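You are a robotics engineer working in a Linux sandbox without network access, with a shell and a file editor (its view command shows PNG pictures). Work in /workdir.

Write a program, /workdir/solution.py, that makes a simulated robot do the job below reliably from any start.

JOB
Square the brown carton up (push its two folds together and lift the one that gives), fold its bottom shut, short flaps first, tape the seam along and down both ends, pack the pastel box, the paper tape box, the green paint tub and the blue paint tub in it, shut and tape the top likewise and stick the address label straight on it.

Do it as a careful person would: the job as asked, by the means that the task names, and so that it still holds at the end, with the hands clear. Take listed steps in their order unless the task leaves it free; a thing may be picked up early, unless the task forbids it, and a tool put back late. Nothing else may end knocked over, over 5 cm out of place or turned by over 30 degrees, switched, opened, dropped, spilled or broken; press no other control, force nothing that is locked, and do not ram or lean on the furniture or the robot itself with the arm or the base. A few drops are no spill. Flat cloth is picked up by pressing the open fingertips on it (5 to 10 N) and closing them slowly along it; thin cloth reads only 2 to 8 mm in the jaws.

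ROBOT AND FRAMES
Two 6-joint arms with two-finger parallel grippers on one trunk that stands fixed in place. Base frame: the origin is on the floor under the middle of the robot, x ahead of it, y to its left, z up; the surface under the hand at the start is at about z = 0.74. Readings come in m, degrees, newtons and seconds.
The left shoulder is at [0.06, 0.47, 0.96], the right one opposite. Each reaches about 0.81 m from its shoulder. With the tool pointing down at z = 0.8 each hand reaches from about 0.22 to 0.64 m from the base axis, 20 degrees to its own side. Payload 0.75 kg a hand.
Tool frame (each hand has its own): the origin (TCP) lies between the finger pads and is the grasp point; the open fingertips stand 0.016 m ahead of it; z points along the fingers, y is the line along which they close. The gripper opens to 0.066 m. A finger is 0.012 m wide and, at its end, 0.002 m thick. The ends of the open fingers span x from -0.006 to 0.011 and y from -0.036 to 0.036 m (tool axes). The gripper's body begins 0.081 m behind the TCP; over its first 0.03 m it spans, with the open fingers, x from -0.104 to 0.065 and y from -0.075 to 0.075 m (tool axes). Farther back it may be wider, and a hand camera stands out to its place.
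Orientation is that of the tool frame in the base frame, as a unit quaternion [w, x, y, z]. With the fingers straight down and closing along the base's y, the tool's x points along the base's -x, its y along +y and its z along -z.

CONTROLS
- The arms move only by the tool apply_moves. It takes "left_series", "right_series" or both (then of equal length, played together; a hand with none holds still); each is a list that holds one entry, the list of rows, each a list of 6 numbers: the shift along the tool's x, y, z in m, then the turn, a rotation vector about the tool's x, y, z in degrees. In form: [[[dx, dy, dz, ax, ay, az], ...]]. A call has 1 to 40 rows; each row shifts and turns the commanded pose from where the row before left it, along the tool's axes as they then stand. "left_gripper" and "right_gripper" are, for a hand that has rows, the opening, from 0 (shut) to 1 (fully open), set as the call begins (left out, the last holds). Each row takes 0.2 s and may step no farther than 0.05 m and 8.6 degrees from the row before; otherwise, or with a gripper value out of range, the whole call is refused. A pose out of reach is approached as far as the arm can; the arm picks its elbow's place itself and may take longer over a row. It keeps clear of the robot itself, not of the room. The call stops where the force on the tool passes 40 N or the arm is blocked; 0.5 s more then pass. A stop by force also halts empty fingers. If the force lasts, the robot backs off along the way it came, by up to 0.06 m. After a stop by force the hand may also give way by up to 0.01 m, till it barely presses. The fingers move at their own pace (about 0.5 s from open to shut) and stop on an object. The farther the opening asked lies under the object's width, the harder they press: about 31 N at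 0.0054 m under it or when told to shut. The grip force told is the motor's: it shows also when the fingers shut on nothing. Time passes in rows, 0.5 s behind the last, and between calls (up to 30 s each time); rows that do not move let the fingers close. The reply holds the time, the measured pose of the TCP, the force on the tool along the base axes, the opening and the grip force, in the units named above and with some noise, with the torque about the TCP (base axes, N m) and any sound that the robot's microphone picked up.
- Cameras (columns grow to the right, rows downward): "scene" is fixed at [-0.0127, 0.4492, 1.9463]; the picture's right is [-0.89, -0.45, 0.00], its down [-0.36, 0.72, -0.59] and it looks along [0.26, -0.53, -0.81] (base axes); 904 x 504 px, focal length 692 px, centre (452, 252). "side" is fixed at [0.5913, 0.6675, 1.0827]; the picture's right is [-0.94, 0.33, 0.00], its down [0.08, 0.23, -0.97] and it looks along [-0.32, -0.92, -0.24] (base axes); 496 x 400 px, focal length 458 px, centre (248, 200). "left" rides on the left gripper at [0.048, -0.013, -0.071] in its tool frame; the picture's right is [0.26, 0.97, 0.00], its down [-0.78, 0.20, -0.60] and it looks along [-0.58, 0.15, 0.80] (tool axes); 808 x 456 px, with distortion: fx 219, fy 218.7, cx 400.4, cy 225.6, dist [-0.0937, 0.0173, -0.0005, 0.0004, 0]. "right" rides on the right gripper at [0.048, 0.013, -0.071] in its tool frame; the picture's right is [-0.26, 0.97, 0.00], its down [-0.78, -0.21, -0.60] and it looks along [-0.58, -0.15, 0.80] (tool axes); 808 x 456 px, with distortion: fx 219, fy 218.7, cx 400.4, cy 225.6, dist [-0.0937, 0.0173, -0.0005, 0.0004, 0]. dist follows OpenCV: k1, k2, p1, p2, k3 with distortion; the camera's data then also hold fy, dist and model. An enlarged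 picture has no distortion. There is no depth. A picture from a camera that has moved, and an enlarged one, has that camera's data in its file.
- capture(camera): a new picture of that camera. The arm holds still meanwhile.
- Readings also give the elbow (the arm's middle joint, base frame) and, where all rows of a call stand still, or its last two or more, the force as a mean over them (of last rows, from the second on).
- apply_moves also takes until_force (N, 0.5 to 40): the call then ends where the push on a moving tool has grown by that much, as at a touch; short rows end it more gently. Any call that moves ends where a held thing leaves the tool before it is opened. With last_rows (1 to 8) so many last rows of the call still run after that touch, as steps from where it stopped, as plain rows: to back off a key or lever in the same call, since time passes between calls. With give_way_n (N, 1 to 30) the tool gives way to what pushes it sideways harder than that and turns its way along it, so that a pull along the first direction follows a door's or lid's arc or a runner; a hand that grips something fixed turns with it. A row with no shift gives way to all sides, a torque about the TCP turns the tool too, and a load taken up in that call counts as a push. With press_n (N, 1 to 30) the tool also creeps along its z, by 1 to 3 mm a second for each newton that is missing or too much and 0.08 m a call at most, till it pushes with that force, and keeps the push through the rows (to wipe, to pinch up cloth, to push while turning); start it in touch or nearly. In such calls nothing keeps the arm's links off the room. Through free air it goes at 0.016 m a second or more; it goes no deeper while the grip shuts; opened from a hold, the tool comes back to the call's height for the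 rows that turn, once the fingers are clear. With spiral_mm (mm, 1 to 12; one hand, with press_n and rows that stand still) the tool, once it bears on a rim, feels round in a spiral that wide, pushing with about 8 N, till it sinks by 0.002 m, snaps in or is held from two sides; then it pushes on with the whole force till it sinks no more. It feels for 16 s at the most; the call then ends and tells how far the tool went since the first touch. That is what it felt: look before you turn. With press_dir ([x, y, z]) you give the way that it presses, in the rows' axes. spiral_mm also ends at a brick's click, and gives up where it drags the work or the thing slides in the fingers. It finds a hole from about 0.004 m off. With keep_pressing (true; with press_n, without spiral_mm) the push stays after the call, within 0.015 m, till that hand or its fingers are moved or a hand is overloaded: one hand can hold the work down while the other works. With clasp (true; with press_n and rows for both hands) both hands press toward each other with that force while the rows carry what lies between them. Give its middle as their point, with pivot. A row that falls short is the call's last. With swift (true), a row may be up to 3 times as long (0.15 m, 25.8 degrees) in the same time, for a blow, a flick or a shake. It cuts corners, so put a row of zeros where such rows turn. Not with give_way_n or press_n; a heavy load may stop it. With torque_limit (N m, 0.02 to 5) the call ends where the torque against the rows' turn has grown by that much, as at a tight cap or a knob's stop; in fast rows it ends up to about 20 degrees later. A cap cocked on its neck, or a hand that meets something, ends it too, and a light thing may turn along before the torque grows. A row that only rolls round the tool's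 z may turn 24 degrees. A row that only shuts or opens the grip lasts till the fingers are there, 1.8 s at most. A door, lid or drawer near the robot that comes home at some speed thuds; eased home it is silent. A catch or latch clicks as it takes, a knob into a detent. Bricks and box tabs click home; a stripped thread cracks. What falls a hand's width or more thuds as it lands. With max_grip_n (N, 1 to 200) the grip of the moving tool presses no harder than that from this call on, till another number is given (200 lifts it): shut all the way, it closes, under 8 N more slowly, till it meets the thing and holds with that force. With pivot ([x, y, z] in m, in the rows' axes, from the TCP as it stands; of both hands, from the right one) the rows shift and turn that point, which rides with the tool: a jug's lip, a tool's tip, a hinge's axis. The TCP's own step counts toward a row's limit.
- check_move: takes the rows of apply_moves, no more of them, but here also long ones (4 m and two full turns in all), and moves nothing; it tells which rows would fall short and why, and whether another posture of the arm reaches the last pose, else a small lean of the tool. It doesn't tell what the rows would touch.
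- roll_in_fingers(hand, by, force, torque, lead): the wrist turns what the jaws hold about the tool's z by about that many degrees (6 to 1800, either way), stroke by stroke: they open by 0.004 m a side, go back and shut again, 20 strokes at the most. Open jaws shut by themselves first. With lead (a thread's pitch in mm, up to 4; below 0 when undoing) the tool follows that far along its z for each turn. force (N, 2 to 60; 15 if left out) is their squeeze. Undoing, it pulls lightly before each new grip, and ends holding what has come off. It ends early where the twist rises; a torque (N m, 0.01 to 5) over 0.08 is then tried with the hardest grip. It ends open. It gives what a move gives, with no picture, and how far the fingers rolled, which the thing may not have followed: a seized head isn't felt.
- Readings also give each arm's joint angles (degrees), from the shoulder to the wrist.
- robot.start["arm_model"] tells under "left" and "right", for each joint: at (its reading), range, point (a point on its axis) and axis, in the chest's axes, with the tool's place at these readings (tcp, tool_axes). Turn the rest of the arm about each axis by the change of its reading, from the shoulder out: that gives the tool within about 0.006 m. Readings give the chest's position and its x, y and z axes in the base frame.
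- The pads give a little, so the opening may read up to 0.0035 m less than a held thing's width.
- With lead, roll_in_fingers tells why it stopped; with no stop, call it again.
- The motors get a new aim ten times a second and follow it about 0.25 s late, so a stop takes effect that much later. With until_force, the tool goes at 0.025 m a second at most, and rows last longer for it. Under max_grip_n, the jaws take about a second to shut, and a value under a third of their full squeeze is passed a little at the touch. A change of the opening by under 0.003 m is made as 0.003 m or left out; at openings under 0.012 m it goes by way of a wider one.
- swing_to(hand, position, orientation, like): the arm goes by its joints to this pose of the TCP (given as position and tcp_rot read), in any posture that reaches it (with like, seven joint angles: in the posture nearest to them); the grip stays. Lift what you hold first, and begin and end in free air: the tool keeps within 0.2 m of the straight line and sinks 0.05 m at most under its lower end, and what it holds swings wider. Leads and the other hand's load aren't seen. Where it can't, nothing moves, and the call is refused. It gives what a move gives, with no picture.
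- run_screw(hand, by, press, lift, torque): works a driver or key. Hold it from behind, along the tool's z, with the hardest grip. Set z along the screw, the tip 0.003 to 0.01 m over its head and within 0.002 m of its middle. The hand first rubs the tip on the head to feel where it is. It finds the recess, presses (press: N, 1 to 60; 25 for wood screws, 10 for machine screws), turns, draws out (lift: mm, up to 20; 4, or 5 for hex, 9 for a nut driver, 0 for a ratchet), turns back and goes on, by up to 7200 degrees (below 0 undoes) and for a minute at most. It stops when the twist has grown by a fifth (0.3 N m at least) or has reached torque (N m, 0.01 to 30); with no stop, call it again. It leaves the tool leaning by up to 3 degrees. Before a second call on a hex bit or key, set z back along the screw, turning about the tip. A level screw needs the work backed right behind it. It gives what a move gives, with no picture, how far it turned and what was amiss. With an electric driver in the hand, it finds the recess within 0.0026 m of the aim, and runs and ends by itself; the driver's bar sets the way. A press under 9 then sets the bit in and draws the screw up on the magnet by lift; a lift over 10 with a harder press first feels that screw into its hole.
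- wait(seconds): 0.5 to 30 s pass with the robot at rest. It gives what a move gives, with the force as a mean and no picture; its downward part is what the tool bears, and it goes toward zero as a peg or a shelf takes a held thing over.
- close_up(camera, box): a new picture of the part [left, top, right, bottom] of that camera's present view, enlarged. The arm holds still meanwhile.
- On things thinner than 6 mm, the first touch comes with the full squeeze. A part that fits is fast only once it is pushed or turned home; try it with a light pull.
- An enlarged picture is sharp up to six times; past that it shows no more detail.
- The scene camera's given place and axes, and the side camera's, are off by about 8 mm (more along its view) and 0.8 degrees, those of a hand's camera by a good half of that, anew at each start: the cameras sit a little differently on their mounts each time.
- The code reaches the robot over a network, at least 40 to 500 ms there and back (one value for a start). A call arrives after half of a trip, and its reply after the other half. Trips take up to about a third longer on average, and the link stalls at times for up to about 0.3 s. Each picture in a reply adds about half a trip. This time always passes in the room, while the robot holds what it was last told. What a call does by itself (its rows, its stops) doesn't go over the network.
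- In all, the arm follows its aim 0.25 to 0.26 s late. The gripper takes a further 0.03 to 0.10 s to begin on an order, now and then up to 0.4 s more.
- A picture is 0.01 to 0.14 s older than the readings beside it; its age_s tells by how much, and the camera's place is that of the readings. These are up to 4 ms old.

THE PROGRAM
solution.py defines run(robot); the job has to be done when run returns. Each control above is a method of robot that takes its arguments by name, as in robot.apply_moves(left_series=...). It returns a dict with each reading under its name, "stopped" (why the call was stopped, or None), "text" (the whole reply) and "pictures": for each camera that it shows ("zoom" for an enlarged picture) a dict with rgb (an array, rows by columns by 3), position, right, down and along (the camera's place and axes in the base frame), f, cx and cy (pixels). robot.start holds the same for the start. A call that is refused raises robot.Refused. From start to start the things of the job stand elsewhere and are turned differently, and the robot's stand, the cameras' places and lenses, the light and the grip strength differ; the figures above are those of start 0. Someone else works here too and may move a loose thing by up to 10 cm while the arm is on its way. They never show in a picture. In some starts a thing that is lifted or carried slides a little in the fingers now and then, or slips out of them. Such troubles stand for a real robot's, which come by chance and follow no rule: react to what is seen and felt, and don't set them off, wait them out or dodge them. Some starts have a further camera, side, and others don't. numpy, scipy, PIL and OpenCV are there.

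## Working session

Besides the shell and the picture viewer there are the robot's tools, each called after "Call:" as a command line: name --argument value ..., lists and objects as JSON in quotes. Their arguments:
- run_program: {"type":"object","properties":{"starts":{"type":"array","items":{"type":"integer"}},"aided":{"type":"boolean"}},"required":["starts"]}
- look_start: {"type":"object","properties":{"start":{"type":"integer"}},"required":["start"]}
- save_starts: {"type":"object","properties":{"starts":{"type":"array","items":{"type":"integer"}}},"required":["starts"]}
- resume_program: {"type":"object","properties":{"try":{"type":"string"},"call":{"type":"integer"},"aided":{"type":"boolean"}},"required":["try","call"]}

Start 0 reads:
time_s: 0.0
left_position: [0.3535, 0.0111, 0.9864]
left_tcp_rot: [-0.004, 0.0, 1.0, 0.007]
left_wrist_force: [0.6, -0.7, 0.1]
left_wrist_torque: [-0.05, 0.02, 0.0]
left_finger_gap: 0.066
left_gripper_force: 0.1
left_joint angles: [57.4, 44.5, 0.0, 35.1, 0.0, 101.3, 57.3]
left_elbow: [0.196, 0.257, 1.1321]
right_position: [0.4029, -0.3707, 1.0218]
right_tcp_rot: [-0.004, -0.001, 1.0, -0.002]
right_wrist_force: [0.2, -0.4, 0.7]
right_wrist_torque: [-0.03, 0.01, 0.02]
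right_finger_gap: 0.066
right_gripper_force: 0.0
right_joint angles: [16.2, 0.4, 0.0, 96.9, -0.1, 83.3, 16.1]
right_elbow: [0.119, -0.4531, 1.26]
chest position: [0.0, 0.0, 0.9598]
chest axes: [[1.0, 0.0, 0.0], [0.0, 1.0, 0.0], [0.0, 0.0, 1.0]]
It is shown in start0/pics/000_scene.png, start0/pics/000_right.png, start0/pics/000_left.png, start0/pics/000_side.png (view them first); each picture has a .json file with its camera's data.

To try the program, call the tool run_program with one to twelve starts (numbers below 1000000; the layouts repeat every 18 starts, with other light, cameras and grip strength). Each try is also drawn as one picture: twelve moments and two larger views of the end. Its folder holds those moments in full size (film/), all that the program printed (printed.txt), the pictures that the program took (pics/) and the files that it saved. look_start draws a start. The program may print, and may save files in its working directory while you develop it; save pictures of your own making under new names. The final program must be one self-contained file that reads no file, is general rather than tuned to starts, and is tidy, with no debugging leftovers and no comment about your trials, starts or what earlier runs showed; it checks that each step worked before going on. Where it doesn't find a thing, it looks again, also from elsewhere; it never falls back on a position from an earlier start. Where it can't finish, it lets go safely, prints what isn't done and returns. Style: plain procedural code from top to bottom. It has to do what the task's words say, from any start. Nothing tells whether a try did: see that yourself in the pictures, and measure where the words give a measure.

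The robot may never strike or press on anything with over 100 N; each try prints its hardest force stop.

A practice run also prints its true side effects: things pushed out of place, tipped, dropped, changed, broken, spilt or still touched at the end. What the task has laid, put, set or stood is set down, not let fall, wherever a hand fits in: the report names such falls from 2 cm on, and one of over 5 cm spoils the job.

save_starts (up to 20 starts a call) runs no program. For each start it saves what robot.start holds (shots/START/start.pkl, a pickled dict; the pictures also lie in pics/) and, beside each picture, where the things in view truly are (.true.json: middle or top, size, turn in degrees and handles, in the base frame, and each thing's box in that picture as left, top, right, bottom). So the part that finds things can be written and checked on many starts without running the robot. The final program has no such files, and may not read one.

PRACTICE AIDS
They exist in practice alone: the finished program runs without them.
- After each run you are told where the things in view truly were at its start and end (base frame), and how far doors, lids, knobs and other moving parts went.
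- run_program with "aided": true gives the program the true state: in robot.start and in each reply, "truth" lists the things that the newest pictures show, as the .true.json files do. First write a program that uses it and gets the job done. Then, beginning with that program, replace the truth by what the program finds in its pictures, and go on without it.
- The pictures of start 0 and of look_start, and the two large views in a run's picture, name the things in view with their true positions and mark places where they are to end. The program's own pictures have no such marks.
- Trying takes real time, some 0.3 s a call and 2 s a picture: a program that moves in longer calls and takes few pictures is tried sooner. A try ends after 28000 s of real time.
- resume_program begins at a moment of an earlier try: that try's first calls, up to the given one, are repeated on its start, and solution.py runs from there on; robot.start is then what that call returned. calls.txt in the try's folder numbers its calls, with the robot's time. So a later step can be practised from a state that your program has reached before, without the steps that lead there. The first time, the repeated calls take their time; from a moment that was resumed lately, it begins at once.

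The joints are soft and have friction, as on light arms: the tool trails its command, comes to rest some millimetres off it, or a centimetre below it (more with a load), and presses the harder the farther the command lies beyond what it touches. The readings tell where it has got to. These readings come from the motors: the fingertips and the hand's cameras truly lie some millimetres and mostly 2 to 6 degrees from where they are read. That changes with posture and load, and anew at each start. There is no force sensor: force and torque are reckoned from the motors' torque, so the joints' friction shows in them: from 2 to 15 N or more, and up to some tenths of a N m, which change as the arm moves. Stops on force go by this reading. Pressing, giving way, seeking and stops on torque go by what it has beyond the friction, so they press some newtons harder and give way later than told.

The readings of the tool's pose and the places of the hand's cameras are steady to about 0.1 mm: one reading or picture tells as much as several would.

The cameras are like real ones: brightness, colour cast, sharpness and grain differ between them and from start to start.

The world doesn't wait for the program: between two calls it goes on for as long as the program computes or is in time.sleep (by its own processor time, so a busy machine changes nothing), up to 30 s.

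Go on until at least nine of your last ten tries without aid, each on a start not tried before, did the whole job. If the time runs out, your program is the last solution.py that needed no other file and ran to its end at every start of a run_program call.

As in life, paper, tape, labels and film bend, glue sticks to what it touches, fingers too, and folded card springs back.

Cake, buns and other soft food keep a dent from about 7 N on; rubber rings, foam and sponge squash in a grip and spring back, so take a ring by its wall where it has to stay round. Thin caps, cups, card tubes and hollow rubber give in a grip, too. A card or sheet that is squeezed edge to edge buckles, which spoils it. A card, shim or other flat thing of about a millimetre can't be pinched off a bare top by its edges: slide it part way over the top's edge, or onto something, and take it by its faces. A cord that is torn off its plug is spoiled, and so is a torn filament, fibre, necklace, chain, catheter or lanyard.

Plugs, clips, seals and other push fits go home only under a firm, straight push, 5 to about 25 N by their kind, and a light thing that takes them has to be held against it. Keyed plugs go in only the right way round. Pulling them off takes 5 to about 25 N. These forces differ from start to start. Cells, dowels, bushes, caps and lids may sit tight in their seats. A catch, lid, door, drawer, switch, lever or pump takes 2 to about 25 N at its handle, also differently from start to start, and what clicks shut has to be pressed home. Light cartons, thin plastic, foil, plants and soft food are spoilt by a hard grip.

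```bash
cd /workdir && ls -laR . | head -50 && nproc && free -g && python3 -V
```

```text
.:
total 16
drwxr-xr-x  4 agent agent 4096 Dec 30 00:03 .
drwxr-xr-x 22 root  root  4096 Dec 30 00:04 ..
drwxr-xr-x  2 agent agent 4096 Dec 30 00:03 pics
drwxr-xr-x  3 agent agent 4096 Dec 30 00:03 start0

./pics:
total 8
drwxr-xr-x 2 agent agent 4096 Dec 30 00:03 .
drwxr-xr-x 4 agent agent 4096 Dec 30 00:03 ..

./start0:
total 12
drwxr-xr-x 3 agent agent 4096 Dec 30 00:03 .
drwxr-xr-x 4 agent agent 4096 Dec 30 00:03 ..
drwxr-xr-x 2 agent agent 4096 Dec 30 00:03 pics

./start0/pics:
total 1968
drwxr-xr-x 2 agent agent   4096 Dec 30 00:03 .
drwxr-xr-x 3 agent agent   4096 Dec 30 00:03 ..
-rw-r--r-- 1 agent agent    276 Jan  1  1970 000_left.json
-rw-r--r-- 1 agent agent 529251 Jan  1  1970 000_left.png
-rw-r--r-- 1 agent agent    279 Jan  1  1970 000_right.json
-rw-r--r-- 1 agent agent 458474 Jan  1  1970 000_right.png
-rw-r--r-- 1 agent agent    200 Jan  1  1970 000_scene.json
-rw-r--r-- 1 agent agent 703589 Jan  1  1970 000_scene.png
-rw-r--r-- 1 agent agent    197 Jan  1  1970 000_side.json
-rw-r--r-- 1 agent agent 292436 Jan  1  1970 000_side.png
2
               total        used        free      shared  buff/cache   available
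Mem:               3           0           3           0           0           3
Swap:              0           0           0
Python 3.13.15
```

View /workdir/start0/pics/000_scene.png

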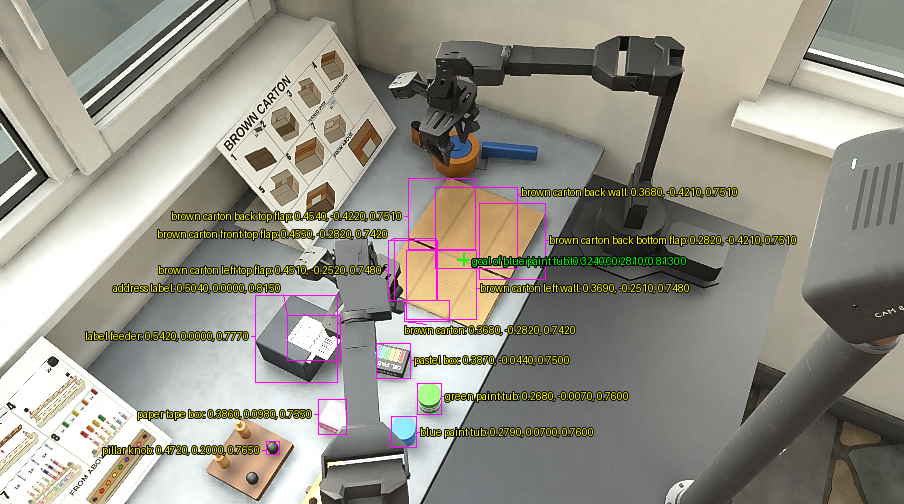

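View /workdir/start0/pics/000_right.png

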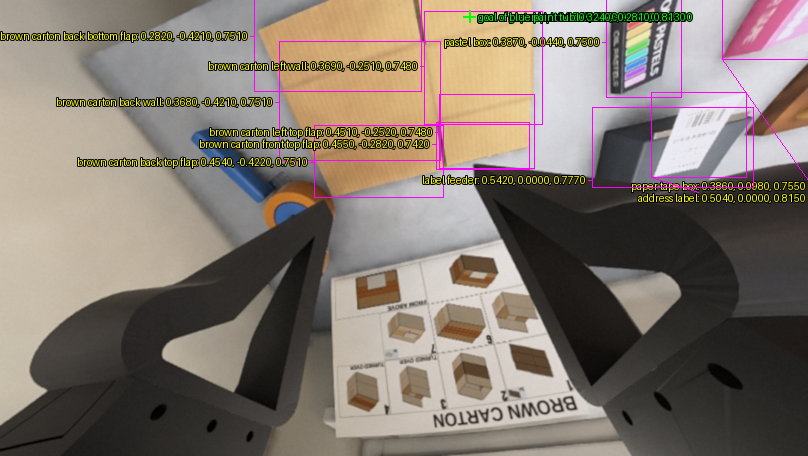

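View /workdir/start0/pics/000_left.png

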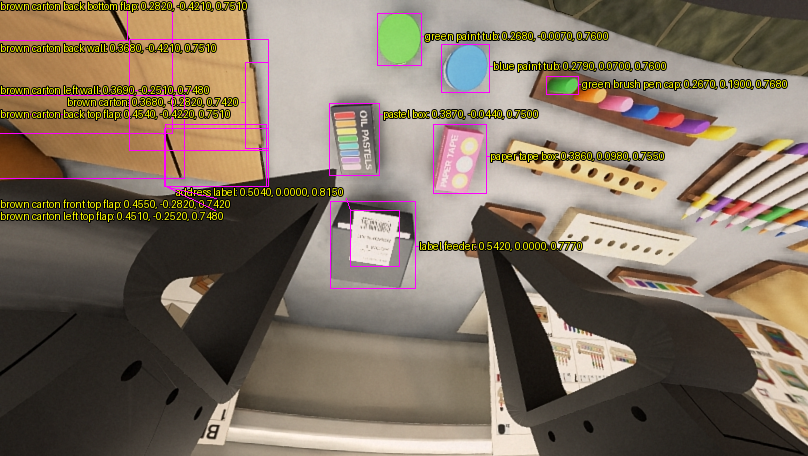

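View /workdir/start0/pics/000_side.png

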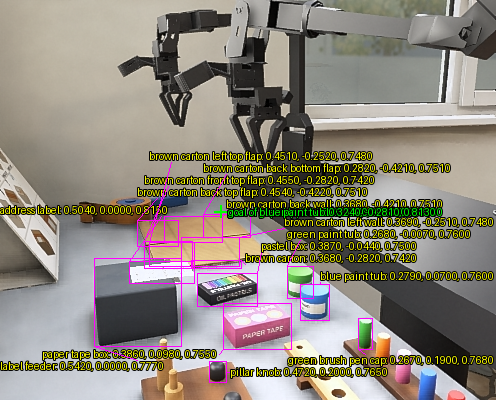

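Call:
save_starts --starts '[0,1,2,3,4,5,6,7,8,9,10,11,12,13,14,15,16,17]'

```text
shots/0: start.pkl, pics/000_scene.true.json, pics/000_right.true.json, pics/000_left.true.json, pics/000_side.true.json
shots/1: start.pkl, pics/000_scene.true.json, pics/000_right.true.json, pics/000_left.true.json, pics/000_side.true.json
shots/2: start.pkl, pics/000_scene.true.json, pics/000_right.true.json, pics/000_left.true.json, pics/000_side.true.json
shots/3: start.pkl, pics/000_scene.true.json, pics/000_right.true.json, pics/000_left.true.json, pics/000_side.true.json
shots/4: start.pkl, pics/000_scene.true.json, pics/000_right.true.json, pics/000_left.true.json, pics/000_side.true.json
shots/5: start.pkl, pics/000_scene.true.json, pics/000_right.true.json, pics/000_left.true.json, pics/000_side.true.json
shots/6: start.pkl, pics/000_scene.true.json, pics/000_right.true.json, pics/000_left.true.json, pics/000_side.true.json
shots/7: start.pkl, pics/000_scene.true.json, pics/000_right.true.json, pics/000_left.true.json, pics/000_side.true.json
shots/8: start.pkl, pics/000_scene.true.json, pics/000_right.true.json, pics/000_left.true.json, pics/000_side.true.json
shots/9: start.pkl, pics/000_scene.true.json, pics/000_right.true.json, pics/000_left.true.json, pics/000_side.true.json
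shots/10: start.pkl, pics/000_scene.true.json, pics/000_right.true.json, pics/000_left.true.json, pics/000_side.true.json
shots/11: start.pkl, pics/000_scene.true.json, pics/000_right.true.json, pics/000_left.true.json, pics/000_side.true.json
shots/12: start.pkl, pics/000_scene.true.json, pics/000_right.true.json, pics/000_left.true.json, pics/000_side.true.json
shots/13: start.pkl, pics/000_scene.true.json, pics/000_right.true.json, pics/000_left.true.json, pics/000_side.true.json
shots/14: start.pkl, pics/000_scene.true.json, pics/000_right.true.json, pics/000_left.true.json, pics/000_side.true.json
shots/15: start.pkl, pics/000_scene.true.json, pics/000_right.true.json, pics/000_left.true.json, pics/000_side.true.json
shots/16: start.pkl, pics/000_scene.true.json, pics/000_right.true.json, pics/000_left.true.json, pics/000_side.true.json
shots/17: start.pkl, pics/000_scene.true.json, pics/000_right.true.json, pics/000_left.true.json, pics/000_side.true.json
```

```bash
cd /workdir && cat start0/pics/*.json; ls -R shots | head -40
```

```text
{"position": [0.3068, -0.0015, 1.0555], "right": [-0.2543, 0.967, 0.0171], "down": [0.7808, 0.195, 0.5937], "along": [0.5707, 0.1643, -0.8045], "f": 219.0, "cx": 400.4, "cy": 225.6, "fy": 218.7, "dist": [-0.0937, 0.0173, -0.0005, 0.0004, 0], "model": "radial", "age_s": 0.026}{"position": [0.3559, -0.3575, 1.0933], "right": [0.2554, 0.9668, -0.0057], "down": [0.7816, -0.2029, 0.5899], "along": [0.5691, -0.155, -0.8075], "f": 219.0, "cx": 400.4, "cy": 225.6, "fy": 218.7, "dist": [-0.0937, 0.0173, -0.0005, 0.0004, 0], "model": "radial", "age_s": 0.013}{"position": [-0.0127, 0.4492, 1.9463], "right": [-0.8947, -0.4466, 0.0], "down": [-0.3615, 0.7241, -0.5874], "along": [0.2624, -0.5255, -0.8093], "f": 692.4, "cx": 452.0, "cy": 252.0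, "age_s": 0.044}{"position": [0.5913, 0.6675, 1.0827], "right": [-0.9438, 0.3305, 0.0], "down": [0.0796, 0.2273, -0.9706], "along": [-0.3208, -0.916, -0.2409], "f": 457.5, "cx": 248.0, "cy": 200.0, "age_s": 0.017}shots:
0
1
10
11
12
13
14
15
16
17
2
3
4
5
6
7
8
9

shots/0:
pics
start.pkl

shots/0/pics:
000_left.json
000_left.png
000_left.true.json
000_right.json
000_right.png
000_right.true.json
000_scene.json
000_scene.png
000_scene.true.json
000_side.json
000_side.png
000_side.true.json

shots/1:
pics
```

```bash
cd /workdir && cat shots/0/pics/000_scene.true.json; echo; cat shots/0/pics/000_right.true.json; echo; python3 -c "
import pickle
d=pickle.load(open('shots/0/start.pkl','rb'))
for k,v in d.items():
    if k=='pictures':
        for c,p in v.items(): print(c,{a:(b if a!='rgb' else b.shape) for a,b in p.items()})
    else: print(k,':',v)
"
```

```text
{"time_s": 0.0, "things": [{"name": "brown carton", "centre": [0.368, -0.282, 0.742], "size": [0.2, 0.101, 0.004], "yaw": -90.0, "tilt": 0, "foot_top_z": [0.74, 0.743], "box": [404, 300, 449, 321]}, {"name": "pastel box", "centre": [0.387, -0.044, 0.75], "size": [0.09, 0.052, 0.02], "yaw": 12.0, "tilt": 0, "foot_top_z": [0.74, 0.76], "box": [376, 343, 410, 378]}, {"name": "brown carton inside", "top": [0.324, -0.281, 0.813], "size": [0.188, 0.128], "yaw": -90.0}, {"name": "paper tape box", "centre": [0.386, 0.098, 0.755], "size": [0.085, 0.048, 0.03], "yaw": -176.0, "tilt": 0, "foot_top_z": [0.74, 0.77], "box": [318, 399, 346, 434]}, {"name": "green paint tub", "centre": [0.268, -0.007, 0.76], "size": [0.044, 0.044, 0.041], "yaw": -143.0, "tilt": 0, "foot_top_z": [0.74, 0.781], "box": [417, 383, 441, 414]}, {"name": "blue paint tub", "centre": [0.279, 0.07, 0.76], "size": [0.044, 0.044, 0.041], "yaw": 83.0, "tilt":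 0, "foot_top_z": [0.74, 0.781], "box": [391, 416, 416, 447]}, {"name": "address label", "centre": [0.504, 0.0, 0.815], "size": [0.06, 0.09, 0.0], "yaw": -90.0, "tilt": 0, "foot_top_z": [0.814, 0.816], "box": [287, 315, 340, 360]}, {"name": "brown carton back wall", "centre": [0.368, -0.421, 0.751], "moves": "turns", "axis": [-1.0, 0.0, 0.0], "pivot": [0.368, -0.521, 0.749], "now": 178.0, "shut_open": [90.0, 0.0], "box": [435, 187, 517, 268]}, {"name": "brown carton back top flap", "centre": [0.454, -0.422, 0.751], "handles": [[0.482, -0.422, 0.751]], "moves": "turns", "axis": [0.0, 1.0, 0.0], "pivot": [0.419, -0.422, 0.751], "now": 0.0, "shut_open": [90.0, 0.0], "box": [408, 178, 475, 249]}, {"name": "label feeder", "centre": [0.542, 0.0, 0.777], "size": [0.12, 0.118, 0.075], "yaw": -90.0, "tilt": 0, "foot_top_z": [0.74, 0.815], "box": [255, 295, 337, 382]}, {"name": "green brush pen cap", "centre": [0.267, 0.19, 0.768], "size": [0.017, 0.017, 0.036], "yaw": -90.0, "tilt": 0, "foot_top_z": [0.75, 0.786]}, {"name": "brown carton front top flap", "centre": [0.455, -0.282, 0.742], "handles": [[0.482, -0.282, 0.742]], "moves": "turns", "axis": [0.0, -1.0, 0.0], "pivot": [0.419, -0.282, 0.742], "now": 0.0, "shut_open": [90.0, 0.0], "box": [394, 238, 436, 300]}, {"name": "brown carton back bottom flap", "centre": [0.282, -0.421, 0.751], "handles": [[0.254, -0.453, 0.751]], "moves": "turns", "axis": [0.0, -1.0, 0.0], "pivot": [0.317, -0.421, 0.751], "now": 0.0, "shut_open": [90.0, 0.0], "box": [479, 203, 545, 279]}, {"name": "brown carton left wall", "centre": [0.369, -0.251, 0.748], "moves": "turns", "axis": [-1.0, 0.0, 0.0], "pivot": [0.368, -0.321, 0.749], "now": 2.0, "shut_open": [90.0, 0.0], "box": [406, 250, 476, 319]}, {"name": "brown carton left top flap", "centre": [0.451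, -0.252, 0.748], "handles": [[0.478, -0.252, 0.748]], "moves": "turns", "axis": [0.0, 1.0, -0.03], "pivot": [0.415, -0.252, 0.748], "now": 0.0, "shut_open": [90.0, 0.0], "box": [388, 240, 437, 300]}, {"name": "pillar knob", "centre": [0.472, 0.2, 0.765], "size": [0.019, 0.019, 0.018], "yaw": -90.0, "tilt": 0, "foot_top_z": [0.756, 0.774], "box": [266, 441, 279, 454]}]}
{"time_s": 0.0, "things": [{"name": "brown carton", "centre": [0.368, -0.282, 0.742], "size": [0.2, 0.101, 0.004], "yaw": -90.0, "tilt": 0, "foot_top_z": [0.74, 0.743]}, {"name": "pastel box", "centre": [0.387, -0.044, 0.75], "size": [0.09, 0.052, 0.02], "yaw": 12.0, "tilt": 0, "foot_top_z": [0.74, 0.76], "box": [606, -12, 681, 97]}, {"name": "brown carton inside", "top": [0.324, -0.281, 0.813], "size": [0.188, 0.128], "yaw": -90.0}, {"name": "paper tape box", "centre": [0.386, 0.098, 0.755], "size": [0.085, 0.048, 0.03], "yaw": -176.0, "tilt": 0, "foot_top_z": [0.74, 0.77], "box": [722, -65, 916, 59]}, {"name": "green paint tub", "centre": [0.268, -0.007, 0.76], "size": [0.044, 0.044, 0.041], "yaw": -143.0, "tilt": 0, "foot_top_z": [0.74, 0.781]}, {"name": "blue paint tub", "centre": [0.279, 0.07, 0.76], "size": [0.044, 0.044, 0.041], "yaw": 83.0, "tilt": 0, "foot_top_z": [0.74, 0.781]}, {"name": "address label", "centre": [0.504, 0.0, 0.815], "size": [0.06, 0.09, 0.0], "yaw": -90.0, "tilt": 0, "foot_top_z": [0.814, 0.816], "box": [651, 92, 746, 177]}, {"name": "brown carton back wall", "centre": [0.368, -0.421, 0.751], "moves": "turns", "axis": [-1.0, 0.0, 0.0], "pivot": [0.368, -0.521, 0.749], "now": 178.0, "shut_open": [90.0, 0.0], "box": [279, 41, 440, 160]}, {"name": "brown carton back top flap", "centre": [0.454, -0.422, 0.751], "handles": [[0.482, -0.422, 0.751]], "moves": "turns", "axis": [0.0, 1.0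, 0.0], "pivot": [0.419, -0.422, 0.751], "now": 0.0, "shut_open": [90.0, 0.0], "box": [314, 125, 443, 197]}, {"name": "label feeder", "centre": [0.542, 0.0, 0.777], "size": [0.12, 0.118, 0.075], "yaw": -90.0, "tilt": 0, "foot_top_z": [0.74, 0.815], "box": [592, 107, 753, 187]}, {"name": "green brush pen cap", "centre": [0.267, 0.19, 0.768], "size": [0.017, 0.017, 0.036], "yaw": -90.0, "tilt": 0, "foot_top_z": [0.75, 0.786]}, {"name": "brown carton front top flap", "centre": [0.455, -0.282, 0.742], "handles": [[0.482, -0.282, 0.742]], "moves": "turns", "axis": [0.0, -1.0, 0.0], "pivot": [0.419, -0.282, 0.742], "now": 0.0, "shut_open": [90.0, 0.0], "box": [436, 122, 529, 169]}, {"name": "brown carton back bottom flap", "centre": [0.282, -0.421, 0.751], "handles": [[0.254, -0.453, 0.751]], "moves": "turns", "axis": [0.0, -1.0, 0.0], "pivot": [0.317, -0.421, 0.751], "now": 0.0, "shut_open": [90.0, 0.0], "box": [254, -15, 421, 91]}, {"name": "brown carton left wall", "centre": [0.369, -0.251, 0.748], "moves": "turns", "axis": [-1.0, 0.0, 0.0], "pivot": [0.368, -0.321, 0.749], "now": 2.0, "shut_open": [90.0, 0.0], "box": [424, 11, 542, 124]}, {"name": "brown carton left top flap", "centre": [0.451, -0.252, 0.748], "handles": [[0.478, -0.252, 0.748]], "moves": "turns", "axis": [0.0, 1.0, -0.03], "pivot": [0.415, -0.252, 0.748], "now": 0.0, "shut_open": [90.0, 0.0], "box": [439, 94, 534, 168]}, {"name": "pillar knob", "centre": [0.472, 0.2, 0.765], "size": [0.019, 0.019, 0.018], "yaw": -90.0, "tilt": 0, "foot_top_z": [0.756, 0.774]}]}
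stopped : None
text : time_s: 0.0
left_position: [0.3535, 0.0111, 0.9864]
left_tcp_rot: [-0.004, 0.0, 1.0, 0.007]
left_wrist_force: [0.6, -0.7, 0.1]
left_wrist_torque: [-0.05, 0.02, 0.0]
left_finger_gap: 0.066
left_gripper_force: 0.1
left_joint angles: [57.4, 44.5, 0.0, 35.1, 0.0, 101.3, 57.3]
left_elbow: [0.196, 0.257, 1.1321]
right_position: [0.4029, -0.3707, 1.0218]
right_tcp_rot: [-0.004, -0.001, 1.0, -0.002]
right_wrist_force: [0.2, -0.4, 0.7]
right_wrist_torque: [-0.03, 0.01, 0.02]
right_finger_gap: 0.066
right_gripper_force: 0.0
right_joint angles: [16.2, 0.4, 0.0, 96.9, -0.1, 83.3, 16.1]
right_elbow: [0.119, -0.4531, 1.26]
chest position: [0.0, 0.0, 0.9598]
chest axes: [[1.0, 0.0, 0.0], [0.0, 1.0, 0.0], [0.0, 0.0, 1.0]]
time_s : 0.0
left_position : [0.3535, 0.0111, 0.9864]
left_tcp_rot : [-0.004, 0.0, 1.0, 0.007]
left_wrist_force : [0.6, -0.7, 0.1]
left_wrist_torque : [-0.05, 0.02, 0.0]
left_finger_gap : 0.066
left_gripper_force : 0.1
left_joint angles : [57.4, 44.5, 0.0, 35.1, 0.0, 101.3, 57.3]
left_elbow : [0.196, 0.257, 1.1321]
right_position : [0.4029, -0.3707, 1.0218]
right_tcp_rot : [-0.004, -0.001, 1.0, -0.002]
right_wrist_force : [0.2, -0.4, 0.7]
right_wrist_torque : [-0.03, 0.01, 0.02]
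right_finger_gap : 0.066
right_gripper_force : 0.0
right_joint angles : [16.2, 0.4, 0.0, 96.9, -0.1, 83.3, 16.1]
right_elbow : [0.119, -0.4531, 1.26]
chest position : [0.0, 0.0, 0.9598]
chest axes : [[1.0, 0.0, 0.0], [0.0, 1.0, 0.0], [0.0, 0.0, 1.0]]
scene {'position': array([-0.0127,  0.4492,  1.9463]), 'right': array([-0.8947, -0.4466,  0.    ]), 'down': array([-0.3615,  0.7241, -0.5874]), 'along': array([ 0.2624, -0.5255, -0.8093]), 'f': 692.4, 'cx': 452.0, 'cy': 252.0, 'age_s': 0.044, 'rgb': (504, 904, 3)}
right {'position': array([ 0.3559, -0.3575,  1.0933]), 'right': array([ 0.2554,  0.9668, -0.0057]), 'down': array([ 0.7816, -0.2029,  0.5899]), 'along': array([ 0.5691, -0.155 , -0.8075]), 'f': 219.0, 'cx': 400.4, 'cy': 225.6, 'fy': 218.7, 'dist': array([-0.0937,  0.0173, -0.0005,  0.0004,  0.    ]), 'model': 'radial', 'age_s': 0.013, 'rgb': (456, 808, 3)}
left {'position': array([ 0.3068, -0.0015,  1.0555]), 'right': array([-0.2543,  0.967 ,  0.0171]), 'down': array([0.7808, 0.195 , 0.5937]), 'along': array([ 0.5707,  0.1643, -0.8045]), 'f': 219.0, 'cx': 400.4, 'cy': 225.6, 'fy': 218.7, 'dist': array([-0.0937,  0.0173, -0.0005,  0.0004,  0.    ]), 'model': 'radial', 'age_s': 0.026, 'rgb': (456, 808, 3)}
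side {'position': array([0.5913, 0.6675, 1.0827]), 'right': array([-0.9438,  0.3305,  0.    ]), 'down': array([ 0.0796,  0.2273, -0.9706]), 'along': array([-0.3208, -0.916 , -0.2409]), 'f': 457.5, 'cx': 248.0, 'cy': 200.0, 'age_s': 0.017, 'rgb': (400, 496, 3)}
arm_model : {'left': {'at': [57.4, 44.55, 0.0, 35.11, -0.04, 101.31, 57.3], 'range': [[-175.0, 175.0], [-104.0, 70.0], [0.0, 0.0], [2.0, 178.0], [-175.0, 175.0], [-105.0, 126.0], [-175.0, 175.0]], 'point': [[0.06, 0.47, -0.048], [0.06, 0.47, 0.0], [0.06, 0.47, 0.0], [0.1962, 0.2569, 0.172], [0.3022, 0.0912, 0.2079], [0.3553, 0.0083, 0.2259], [0.3544, 0.0098, 0.1212]], 'axis': [[0.0, 0.0, -1.0], [0.8425, 0.5388, 0.0], [0.0, 0.0, 0.0], [0.8425, 0.5388, 0.0], [-0.53, 0.8288, -0.1795], [0.8424, 0.5389, 0.0006], [0.0086, -0.0145, 0.9999]], 'slides': [False, False, False, False, False, False, False], 'tcp': [0.3536, 0.0112, 0.0262], 'tool_axes': [[-1.0, 0.0008, 0.0078], [0.0009, 0.9999, 0.0145], [-0.0078, 0.0145, -0.9999]]}, 'right': {'at': [16.17, 0.38, 0.0, 96.94, -0.07, 83.32, 16.05], 'range': [[-175.0, 175.0], [-104.0, 70.0], [0.0, 0.0], [2.0, 178.0], [-175.0, 175.0], [-105.0, 126.0], [-175.0, 175.0]], 'point': [[0.06, -0.47, -0.0481], [0.06, -0.47, 0.0], [0.06, -0.47, 0.0], [0.1191, -0.4529, 0.2996], [0.3096, -0.3976, 0.2741], [0.4049, -0.37, 0.2614], [0.4038, -0.3704, 0.1567]], 'axis': [[0.0, 0.0, 1.0], [-0.2785, 0.9604, 0.0], [0.0, 0.0, 0.0], [-0.2785, 0.9604, 0.0], [0.9526, 0.2762, -0.1274], [-0.2787, 0.9604, -0.0012], [-0.0103, -0.0042, -0.9999]], 'slides': [False, False, False, False, False, False, False], 'tcp': [0.4029, -0.3708, 0.0617], 'tool_axes': [[-1.0, -0.0014, 0.0095], [-0.0015, 1.0, -0.0042], [-0.0095, -0.0042, -0.9999]]}}
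```

View /workdir/shots/0/pics/000_scene.png

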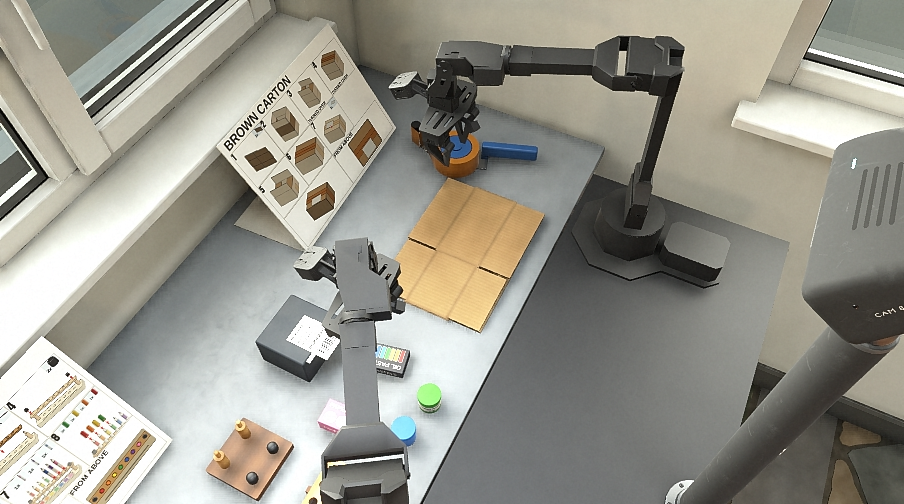

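```bash
cd /workdir && python3 -c "
import json,glob,pickle
for s in range(18):
    th={}
    for f in glob.glob(f'shots/{s}/pics/*.true.json'):
        for t in json.load(open(f))['things']: th[t['name']]=t
    d=pickle.load(open(f'shots/{s}/start.pkl','rb'))
    print('==',s,[k for k in d if isinstance(d[k],dict)], d['left_position'],d['right_position'], d['chest position'], d['scene']['position'])
    for n,t in th.items():
        if 'flap' in n or 'wall' in n: continue
        print('   ',n,t.get('centre',t.get('top')),t.get('size'),t.get('yaw'),t.get('tilt'))
"
python3 -c "
from PIL import Image
for k in range(3):
    im=Image.new('RGB',(904*2,504*3))
    for i in range(6):
        a=Image.open(f'/workdir/shots/{k*6+i}/pics/000_scene.png'); im.paste(a,((i%2)*904,(i//2)*504))
    im.save(f'/workdir/pics/scenes{k}.png')
"
```

```text
Traceback (most recent call last):
  File "<string>", line 8, in <module>
    print('==',s,[k for k in d if isinstance(d[k],dict)], d['left_position'],d['right_position'], d['chest position'], d['scene']['position'])
                                                                                                                       ~^^^^^^^^^
KeyError: 'scene'
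```

```bash
cd /workdir && python3 -c "
import json,glob,pickle
for s in range(18):
    th={}
    for f in glob.glob(f'shots/{s}/pics/*.true.json'):
        for t in json.load(open(f))['things']: th[t['name']]=t
    d=pickle.load(open(f'shots/{s}/start.pkl','rb'))
    print('==',s,list(d['pictures']), d['left_position'],d['right_position'], d['chest position'], d['pictures']['scene']['position'], d['pictures']['scene']['f'])
    for n,t in th.items():
        if 'flap' in n or 'wall' in n or 'pen' in n or 'pillar' in n or 'inside' in n: continue
        print('   ',n,t.get('centre',t.get('top')),t.get('size'),t.get('yaw'))
"

```

```text
== 0 ['scene', 'right', 'left', 'side'] [0.3535, 0.0111, 0.9864] [0.4029, -0.3707, 1.0218] [0.0, 0.0, 0.9598] [-0.0127  0.4492  1.9463] 692.4
    brown carton [0.368, -0.282, 0.742] [0.2, 0.101, 0.004] -90.0
    pastel box [0.387, -0.044, 0.75] [0.09, 0.052, 0.02] 12.0
    paper tape box [0.386, 0.098, 0.755] [0.085, 0.048, 0.03] -176.0
    green paint tub [0.268, -0.007, 0.76] [0.044, 0.044, 0.041] -143.0
    blue paint tub [0.279, 0.07, 0.76] [0.044, 0.044, 0.041] 83.0
    address label [0.504, 0.0, 0.815] [0.06, 0.09, 0.0] -90.0
    label feeder [0.542, 0.0, 0.777] [0.12, 0.118, 0.075] -90.0
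== 1 ['scene', 'right', 'left', 'side'] [0.3781, 0.1795, 1.0113] [0.3619, -0.2098, 0.9777] [0.0001, 0.0001, 0.9601] [-0.0372  0.4113  1.6011] 612.3
    brown carton [0.293, -0.127, 0.742] [0.2, 0.101, 0.004] -77.0
    pastel box [0.24, 0.058, 0.75] [0.09, 0.052, 0.02] -165.0
    paper tape box [0.33, 0.217, 0.755] [0.085, 0.048, 0.03] 84.0
    green paint tub [0.213, 0.155, 0.76] [0.044, 0.044, 0.041] 11.0
    blue paint tub [0.399, 0.085, 0.76] [0.044, 0.044, 0.041] 95.0
    address label [0.492, 0.073, 0.815] [0.06, 0.09, 0.0] -83.0
== 2 ['scene', 'right', 'left', 'side'] [0.2694, 0.1075, 1.061] [0.3785, -0.177, 0.9989] [-0.0001, 0.0, 0.9599] [0.5876 0.4024 1.6321] 643.1
    brown carton [0.469, -0.119, 0.742] [0.2, 0.101, 0.004] -89.0
    pastel box [0.483, 0.031, 0.75] [0.09, 0.052, 0.02] -7.0
    paper tape box [0.33, 0.202, 0.755] [0.085, 0.048, 0.03] -151.0
    green paint tub [0.322, 0.088, 0.76] [0.044, 0.044, 0.041] -79.0
    blue paint tub [0.501, 0.202, 0.76] [0.044, 0.044, 0.041] 74.0
    address label [0.595, 0.095, 0.815] [0.06, 0.09, 0.0] -61.0
== 3 ['scene', 'right', 'left', 'side'] [0.3343, 0.1164, 0.99] [0.3888, -0.1544, 0.9499] [-0.0001, 0.0, 0.9599] [0.7559 0.4113 1.4698] 573.9
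    brown carton [0.339, -0.139, 0.742] [0.2, 0.101, 0.004] -68.0
    pastel box [0.381, 0.078, 0.75] [0.09, 0.052, 0.02] -14.0
    paper tape box [0.41, 0.193, 0.755] [0.085, 0.048, 0.03] -52.0
    green paint tub [0.268, 0.078, 0.76] [0.044, 0.044, 0.041] -71.0
    blue paint tub [0.26, 0.147, 0.76] [0.044, 0.044, 0.041] 3.0
    address label [0.533, 0.21, 0.815] [0.06, 0.09, 0.0] -113.0
== 4 ['scene', 'right', 'left', 'side'] [0.3423, 0.0911, 1.0234] [0.4634, -0.3599, 1.0056] [0.0001, 0.0001, 0.9601] [0.0158 0.3144 1.6442] 508.5
    brown carton [0.387, -0.195, 0.742] [0.2, 0.101, 0.004] -90.0
    pastel box [0.363, 0.002, 0.75] [0.09, 0.052, 0.02] 70.0
    paper tape box [0.394, 0.113, 0.755] [0.085, 0.048, 0.03] -175.0
    green paint tub [0.282, -0.015, 0.76] [0.044, 0.044, 0.041] -80.0
    blue paint tub [0.274, 0.162, 0.76] [0.044, 0.044, 0.041] 40.0
    address label [0.52, 0.045, 0.815] [0.06, 0.09, 0.0] -90.0
    blue tape gun [0.406, -0.571, 0.769] [0.307, 0.125, 0.058] 10.0
== 5 ['scene', 'right', 'left', 'side'] [0.3235, 0.1436, 1.007] [0.2694, -0.1062, 1.0604] [0.0, -0.0001, 0.9602] [0.7331 0.3959 1.5554] 692.4
    brown carton [0.46, -0.106, 0.742] [0.2, 0.101, 0.004] -103.0
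    pastel box [0.271, 0.054, 0.75] [0.09, 0.052, 0.02] -2.0
    paper tape box [0.287, 0.154, 0.755] [0.085, 0.048, 0.03] 148.0
    green paint tub [0.39, 0.163, 0.76] [0.044, 0.044, 0.041] -173.0
    blue paint tub [0.401, 0.232, 0.76] [0.044, 0.044, 0.041] -157.0
    address label [0.564, 0.133, 0.815] [0.06, 0.09, 0.0] -94.0
    label feeder [0.602, 0.131, 0.777] [0.12, 0.118, 0.075] -94.0
== 6 ['scene', 'right', 'left', 'side'] [0.3179, 0.157, 1.0589] [0.3097, -0.1722, 1.0532] [-0.0, 0.0, 0.9599] [-0.0593  0.4022  1.4685] 625.7
    brown carton [0.427, -0.101, 0.742] [0.2, 0.101, 0.004] -69.0
    pastel box [0.306, 0.134, 0.75] [0.09, 0.052, 0.02] -95.0
    paper tape box [0.416, 0.078, 0.755] [0.085, 0.048, 0.03] -100.0
    green paint tub [0.282, 0.004, 0.76] [0.044, 0.044, 0.041] 41.0
    blue paint tub [0.391, 0.195, 0.76] [0.044, 0.044, 0.041] -31.0
    address label [0.555, 0.085, 0.815] [0.06, 0.09, 0.0] -92.0
== 7 ['scene', 'right', 'left', 'side'] [0.3437, 0.0866, 1.0431] [0.4243, -0.2693, 0.9703] [0.0001, 0.0001, 0.9599] [-0.1341  0.397   1.4906] 692.4
    brown carton [0.351, -0.136, 0.742] [0.2, 0.101, 0.004] -66.0
    pastel box [0.305, 0.077, 0.75] [0.09, 0.052, 0.02] -4.0
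    paper tape box [0.4, 0.196, 0.755] [0.085, 0.048, 0.03] -26.0
    green paint tub [0.51, -0.047, 0.76] [0.044, 0.044, 0.041] -75.0
    blue paint tub [0.429, 0.042, 0.76] [0.044, 0.044, 0.041] 22.0
    address label [0.535, 0.093, 0.815] [0.06, 0.09, 0.0] -66.0
    blue tape gun [0.437, -0.494, 0.769] [0.307, 0.125, 0.058] 4.0
== 8 ['scene', 'right', 'left', 'side'] [0.3292, 0.1291, 1.0295] [0.3296, -0.1289, 1.0197] [0.0001, 0.0001, 0.96] [0.6593 0.351  1.5967] 610.2
    brown carton [0.277, -0.089, 0.742] [0.2, 0.101, 0.004] -102.0
    pastel box [0.359, 0.074, 0.75] [0.09, 0.052, 0.02] -3.0
    paper tape box [0.348, 0.205, 0.755] [0.085, 0.048, 0.03] -137.0
    green paint tub [0.263, 0.09, 0.76] [0.044, 0.044, 0.041] 59.0
    blue paint tub [0.476, -0.002, 0.76] [0.044, 0.044, 0.041] 94.0
    address label [0.517, 0.156, 0.815] [0.06, 0.09, 0.0] -127.0
    label feeder [0.547, 0.134, 0.777] [0.12, 0.118, 0.075] -127.0
== 9 ['scene', 'right', 'left', 'side'] [0.3367, 0.1103, 1.0203] [0.3531, -0.2238, 1.0467] [-0.0, -0.0, 0.9599] [1.5000e-03 3.2730e-01 1.5687e+00] 618.3
    brown carton [0.429, -0.145, 0.742] [0.2, 0.101, 0.004] -95.0
    pastel box [0.439, 0.044, 0.75] [0.09, 0.052, 0.02] 179.0
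    paper tape box [0.482, 0.16, 0.755] [0.085, 0.048, 0.03] 15.0
    green paint tub [0.605, -0.06, 0.76] [0.044, 0.044, 0.041] -156.0
    blue paint tub [0.359, 0.128, 0.76] [0.044, 0.044, 0.041] -107.0
    address label [0.592, 0.11, 0.815] [0.06, 0.09, 0.0] -91.0
== 10 ['scene', 'right', 'left', 'side'] [0.3718, 0.1919, 1.0092] [0.3219, -0.1469, 1.045] [-0.0002, -0.0001, 0.96] [-0.1499  0.4614  1.4454] 669.3
    brown carton [0.438, -0.145, 0.742] [0.2, 0.101, 0.004] -101.0
    pastel box [0.456, 0.055, 0.75] [0.09, 0.052, 0.02] 62.0
    paper tape box [0.381, 0.2, 0.755] [0.085, 0.048, 0.03] -26.0
    green paint tub [0.259, 0.043, 0.76] [0.044, 0.044, 0.041] 146.0
    blue paint tub [0.269, 0.198, 0.76] [0.044, 0.044, 0.041] -92.0
    address label [0.574, 0.093, 0.815] [0.06, 0.09, 0.0] -66.0
== 11 ['scene', 'right', 'left', 'side'] [0.289, 0.0237, 1.0506] [0.4275, -0.3433, 1.0248] [0.0001, -0.0001, 0.9599] [0.6983 0.2184 1.5682] 692.4
    brown carton [0.453, -0.225, 0.742] [0.2, 0.101, 0.004] -94.0
    pastel box [0.289, -0.065, 0.75] [0.09, 0.052, 0.02] 9.0
    paper tape box [0.395, 0.02, 0.755] [0.085, 0.048, 0.03] 105.0
    green paint tub [0.228, -0.177, 0.76] [0.044, 0.044, 0.041] 74.0
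    blue paint tub [0.276, 0.027, 0.76] [0.044, 0.044, 0.041] -175.0
    address label [0.473, 0.043, 0.815] [0.06, 0.09, 0.0] -87.0
== 12 ['scene', 'right', 'left', 'side'] [0.345, 0.0791, 0.9849] [0.3606, -0.2121, 0.9752] [0.0002, -0.0001, 0.9599] [-0.0315  0.3187  1.6611] 570.2
    brown carton [0.365, -0.162, 0.742] [0.2, 0.101, 0.004] -110.0
    pastel box [0.366, 0.089, 0.75] [0.09, 0.052, 0.02] -71.0
    paper tape box [0.226, 0.086, 0.755] [0.085, 0.048, 0.03] 70.0
    green paint tub [0.321, 0.185, 0.76] [0.044, 0.044, 0.041] 151.0
    blue paint tub [0.215, -0.038, 0.76] [0.044, 0.044, 0.041] 165.0
    address label [0.525, 0.083, 0.815] [0.06, 0.09, 0.0] -97.0
    label feeder [0.562, 0.079, 0.777] [0.12, 0.118, 0.075] -97.0
== 13 ['scene', 'right', 'left', 'side'] [0.2747, 0.0931, 1.0746] [0.3219, -0.1481, 1.041] [-0.0001, 0.0, 0.9599] [-0.2573  0.4306  1.3696] 692.4
    brown carton [0.323, -0.182, 0.742] [0.2, 0.101, 0.004] -77.0
    pastel box [0.363, 0.009, 0.75] [0.09, 0.052, 0.02] 17.0
    paper tape box [0.458, 0.198, 0.755] [0.085, 0.048, 0.03] 148.0
    green paint tub [0.315, 0.113, 0.76] [0.044, 0.044, 0.041] 87.0
    blue paint tub [0.24, 0.151, 0.76] [0.044, 0.044, 0.041] 20.0
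    address label [0.488, 0.072, 0.815] [0.06, 0.09, 0.0] -109.0
== 14 ['scene', 'right', 'left', 'side'] [0.2887, 0.0257, 1.0656] [0.3619, -0.323, 1.0387] [0.0001, -0.0001, 0.9599] [0.8864 0.19   1.5909] 646.4
    brown carton [0.399, -0.245, 0.742] [0.2, 0.101, 0.004] -69.0
    pastel box [0.447, -0.04, 0.75] [0.09, 0.052, 0.02] -4.0
    paper tape box [0.452, 0.068, 0.755] [0.085, 0.048, 0.03] 23.0
    green paint tub [0.359, 0.058, 0.76] [0.044, 0.044, 0.041] 4.0
    blue paint tub [0.311, 0.165, 0.76] [0.044, 0.044, 0.041] 135.0
    address label [0.563, 0.05, 0.815] [0.06, 0.09, 0.0] -96.0
== 15 ['scene', 'right', 'left', 'side'] [0.3466, 0.071, 1.0282] [0.4406, -0.3993, 1.0545] [-0.0001, 0.0, 0.9599] [-0.4134  0.5399  1.6383] 692.4
    pastel box [0.342, -0.015, 0.75] [0.09, 0.052, 0.02] -4.0
    paper tape box [0.394, 0.083, 0.755] [0.085, 0.048, 0.03] -39.0
    green paint tub [0.248, 0.018, 0.76] [0.044, 0.044, 0.041] -20.0
    blue paint tub [0.279, 0.141, 0.76] [0.044, 0.044, 0.041] 94.0
    address label [0.536, -0.005, 0.815] [0.06, 0.09, 0.0] -87.0
    blue tape gun [0.402, -0.521, 0.769] [0.307, 0.125, 0.058] 15.0
    label feeder [0.574, -0.003, 0.777] [0.12, 0.118, 0.075] -87.0
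== 16 ['scene', 'right', 'left', 'side'] [0.3517, 0.0422, 1.0212] [0.4131, -0.2496, 0.9981] [-0.0001, 0.0001, 0.96] [0.6314 0.8371 1.5949] 692.4
    brown carton [0.381, -0.217, 0.742] [0.2, 0.101, 0.004] -75.0
    pastel box [0.415, 0.026, 0.75] [0.09, 0.052, 0.02] 39.0
    paper tape box [0.288, 0.038, 0.755] [0.085, 0.048, 0.03] 42.0
    green paint tub [0.214, -0.095, 0.76] [0.044, 0.044, 0.041] 97.0
    blue paint tub [0.41, 0.217, 0.76] [0.044, 0.044, 0.041] 170.0
    address label [0.515, 0.079, 0.815] [0.06, 0.09, 0.0] -84.0
    label feeder [0.553, 0.084, 0.777] [0.12, 0.118, 0.075] -84.0
== 17 ['scene', 'right', 'left', 'side'] [0.3465, 0.0731, 0.9831] [0.4116, -0.2756, 1.0226] [0.0, 0.0001, 0.9598] [0.6915 0.4038 1.5436] 607.1
    brown carton [0.389, -0.182, 0.742] [0.2, 0.101, 0.004] -88.0
    pastel box [0.479, 0.019, 0.75] [0.09, 0.052, 0.02] 54.0
    paper tape box [0.544, 0.142, 0.755] [0.085, 0.048, 0.03] -137.0
    green paint tub [0.301, 0.079, 0.76] [0.044, 0.044, 0.041] 51.0
    blue paint tub [0.328, -0.009, 0.76] [0.044, 0.044, 0.041] -12.0
    address label [0.572, 0.009, 0.815] [0.06, 0.09, 0.0] -84.0
```

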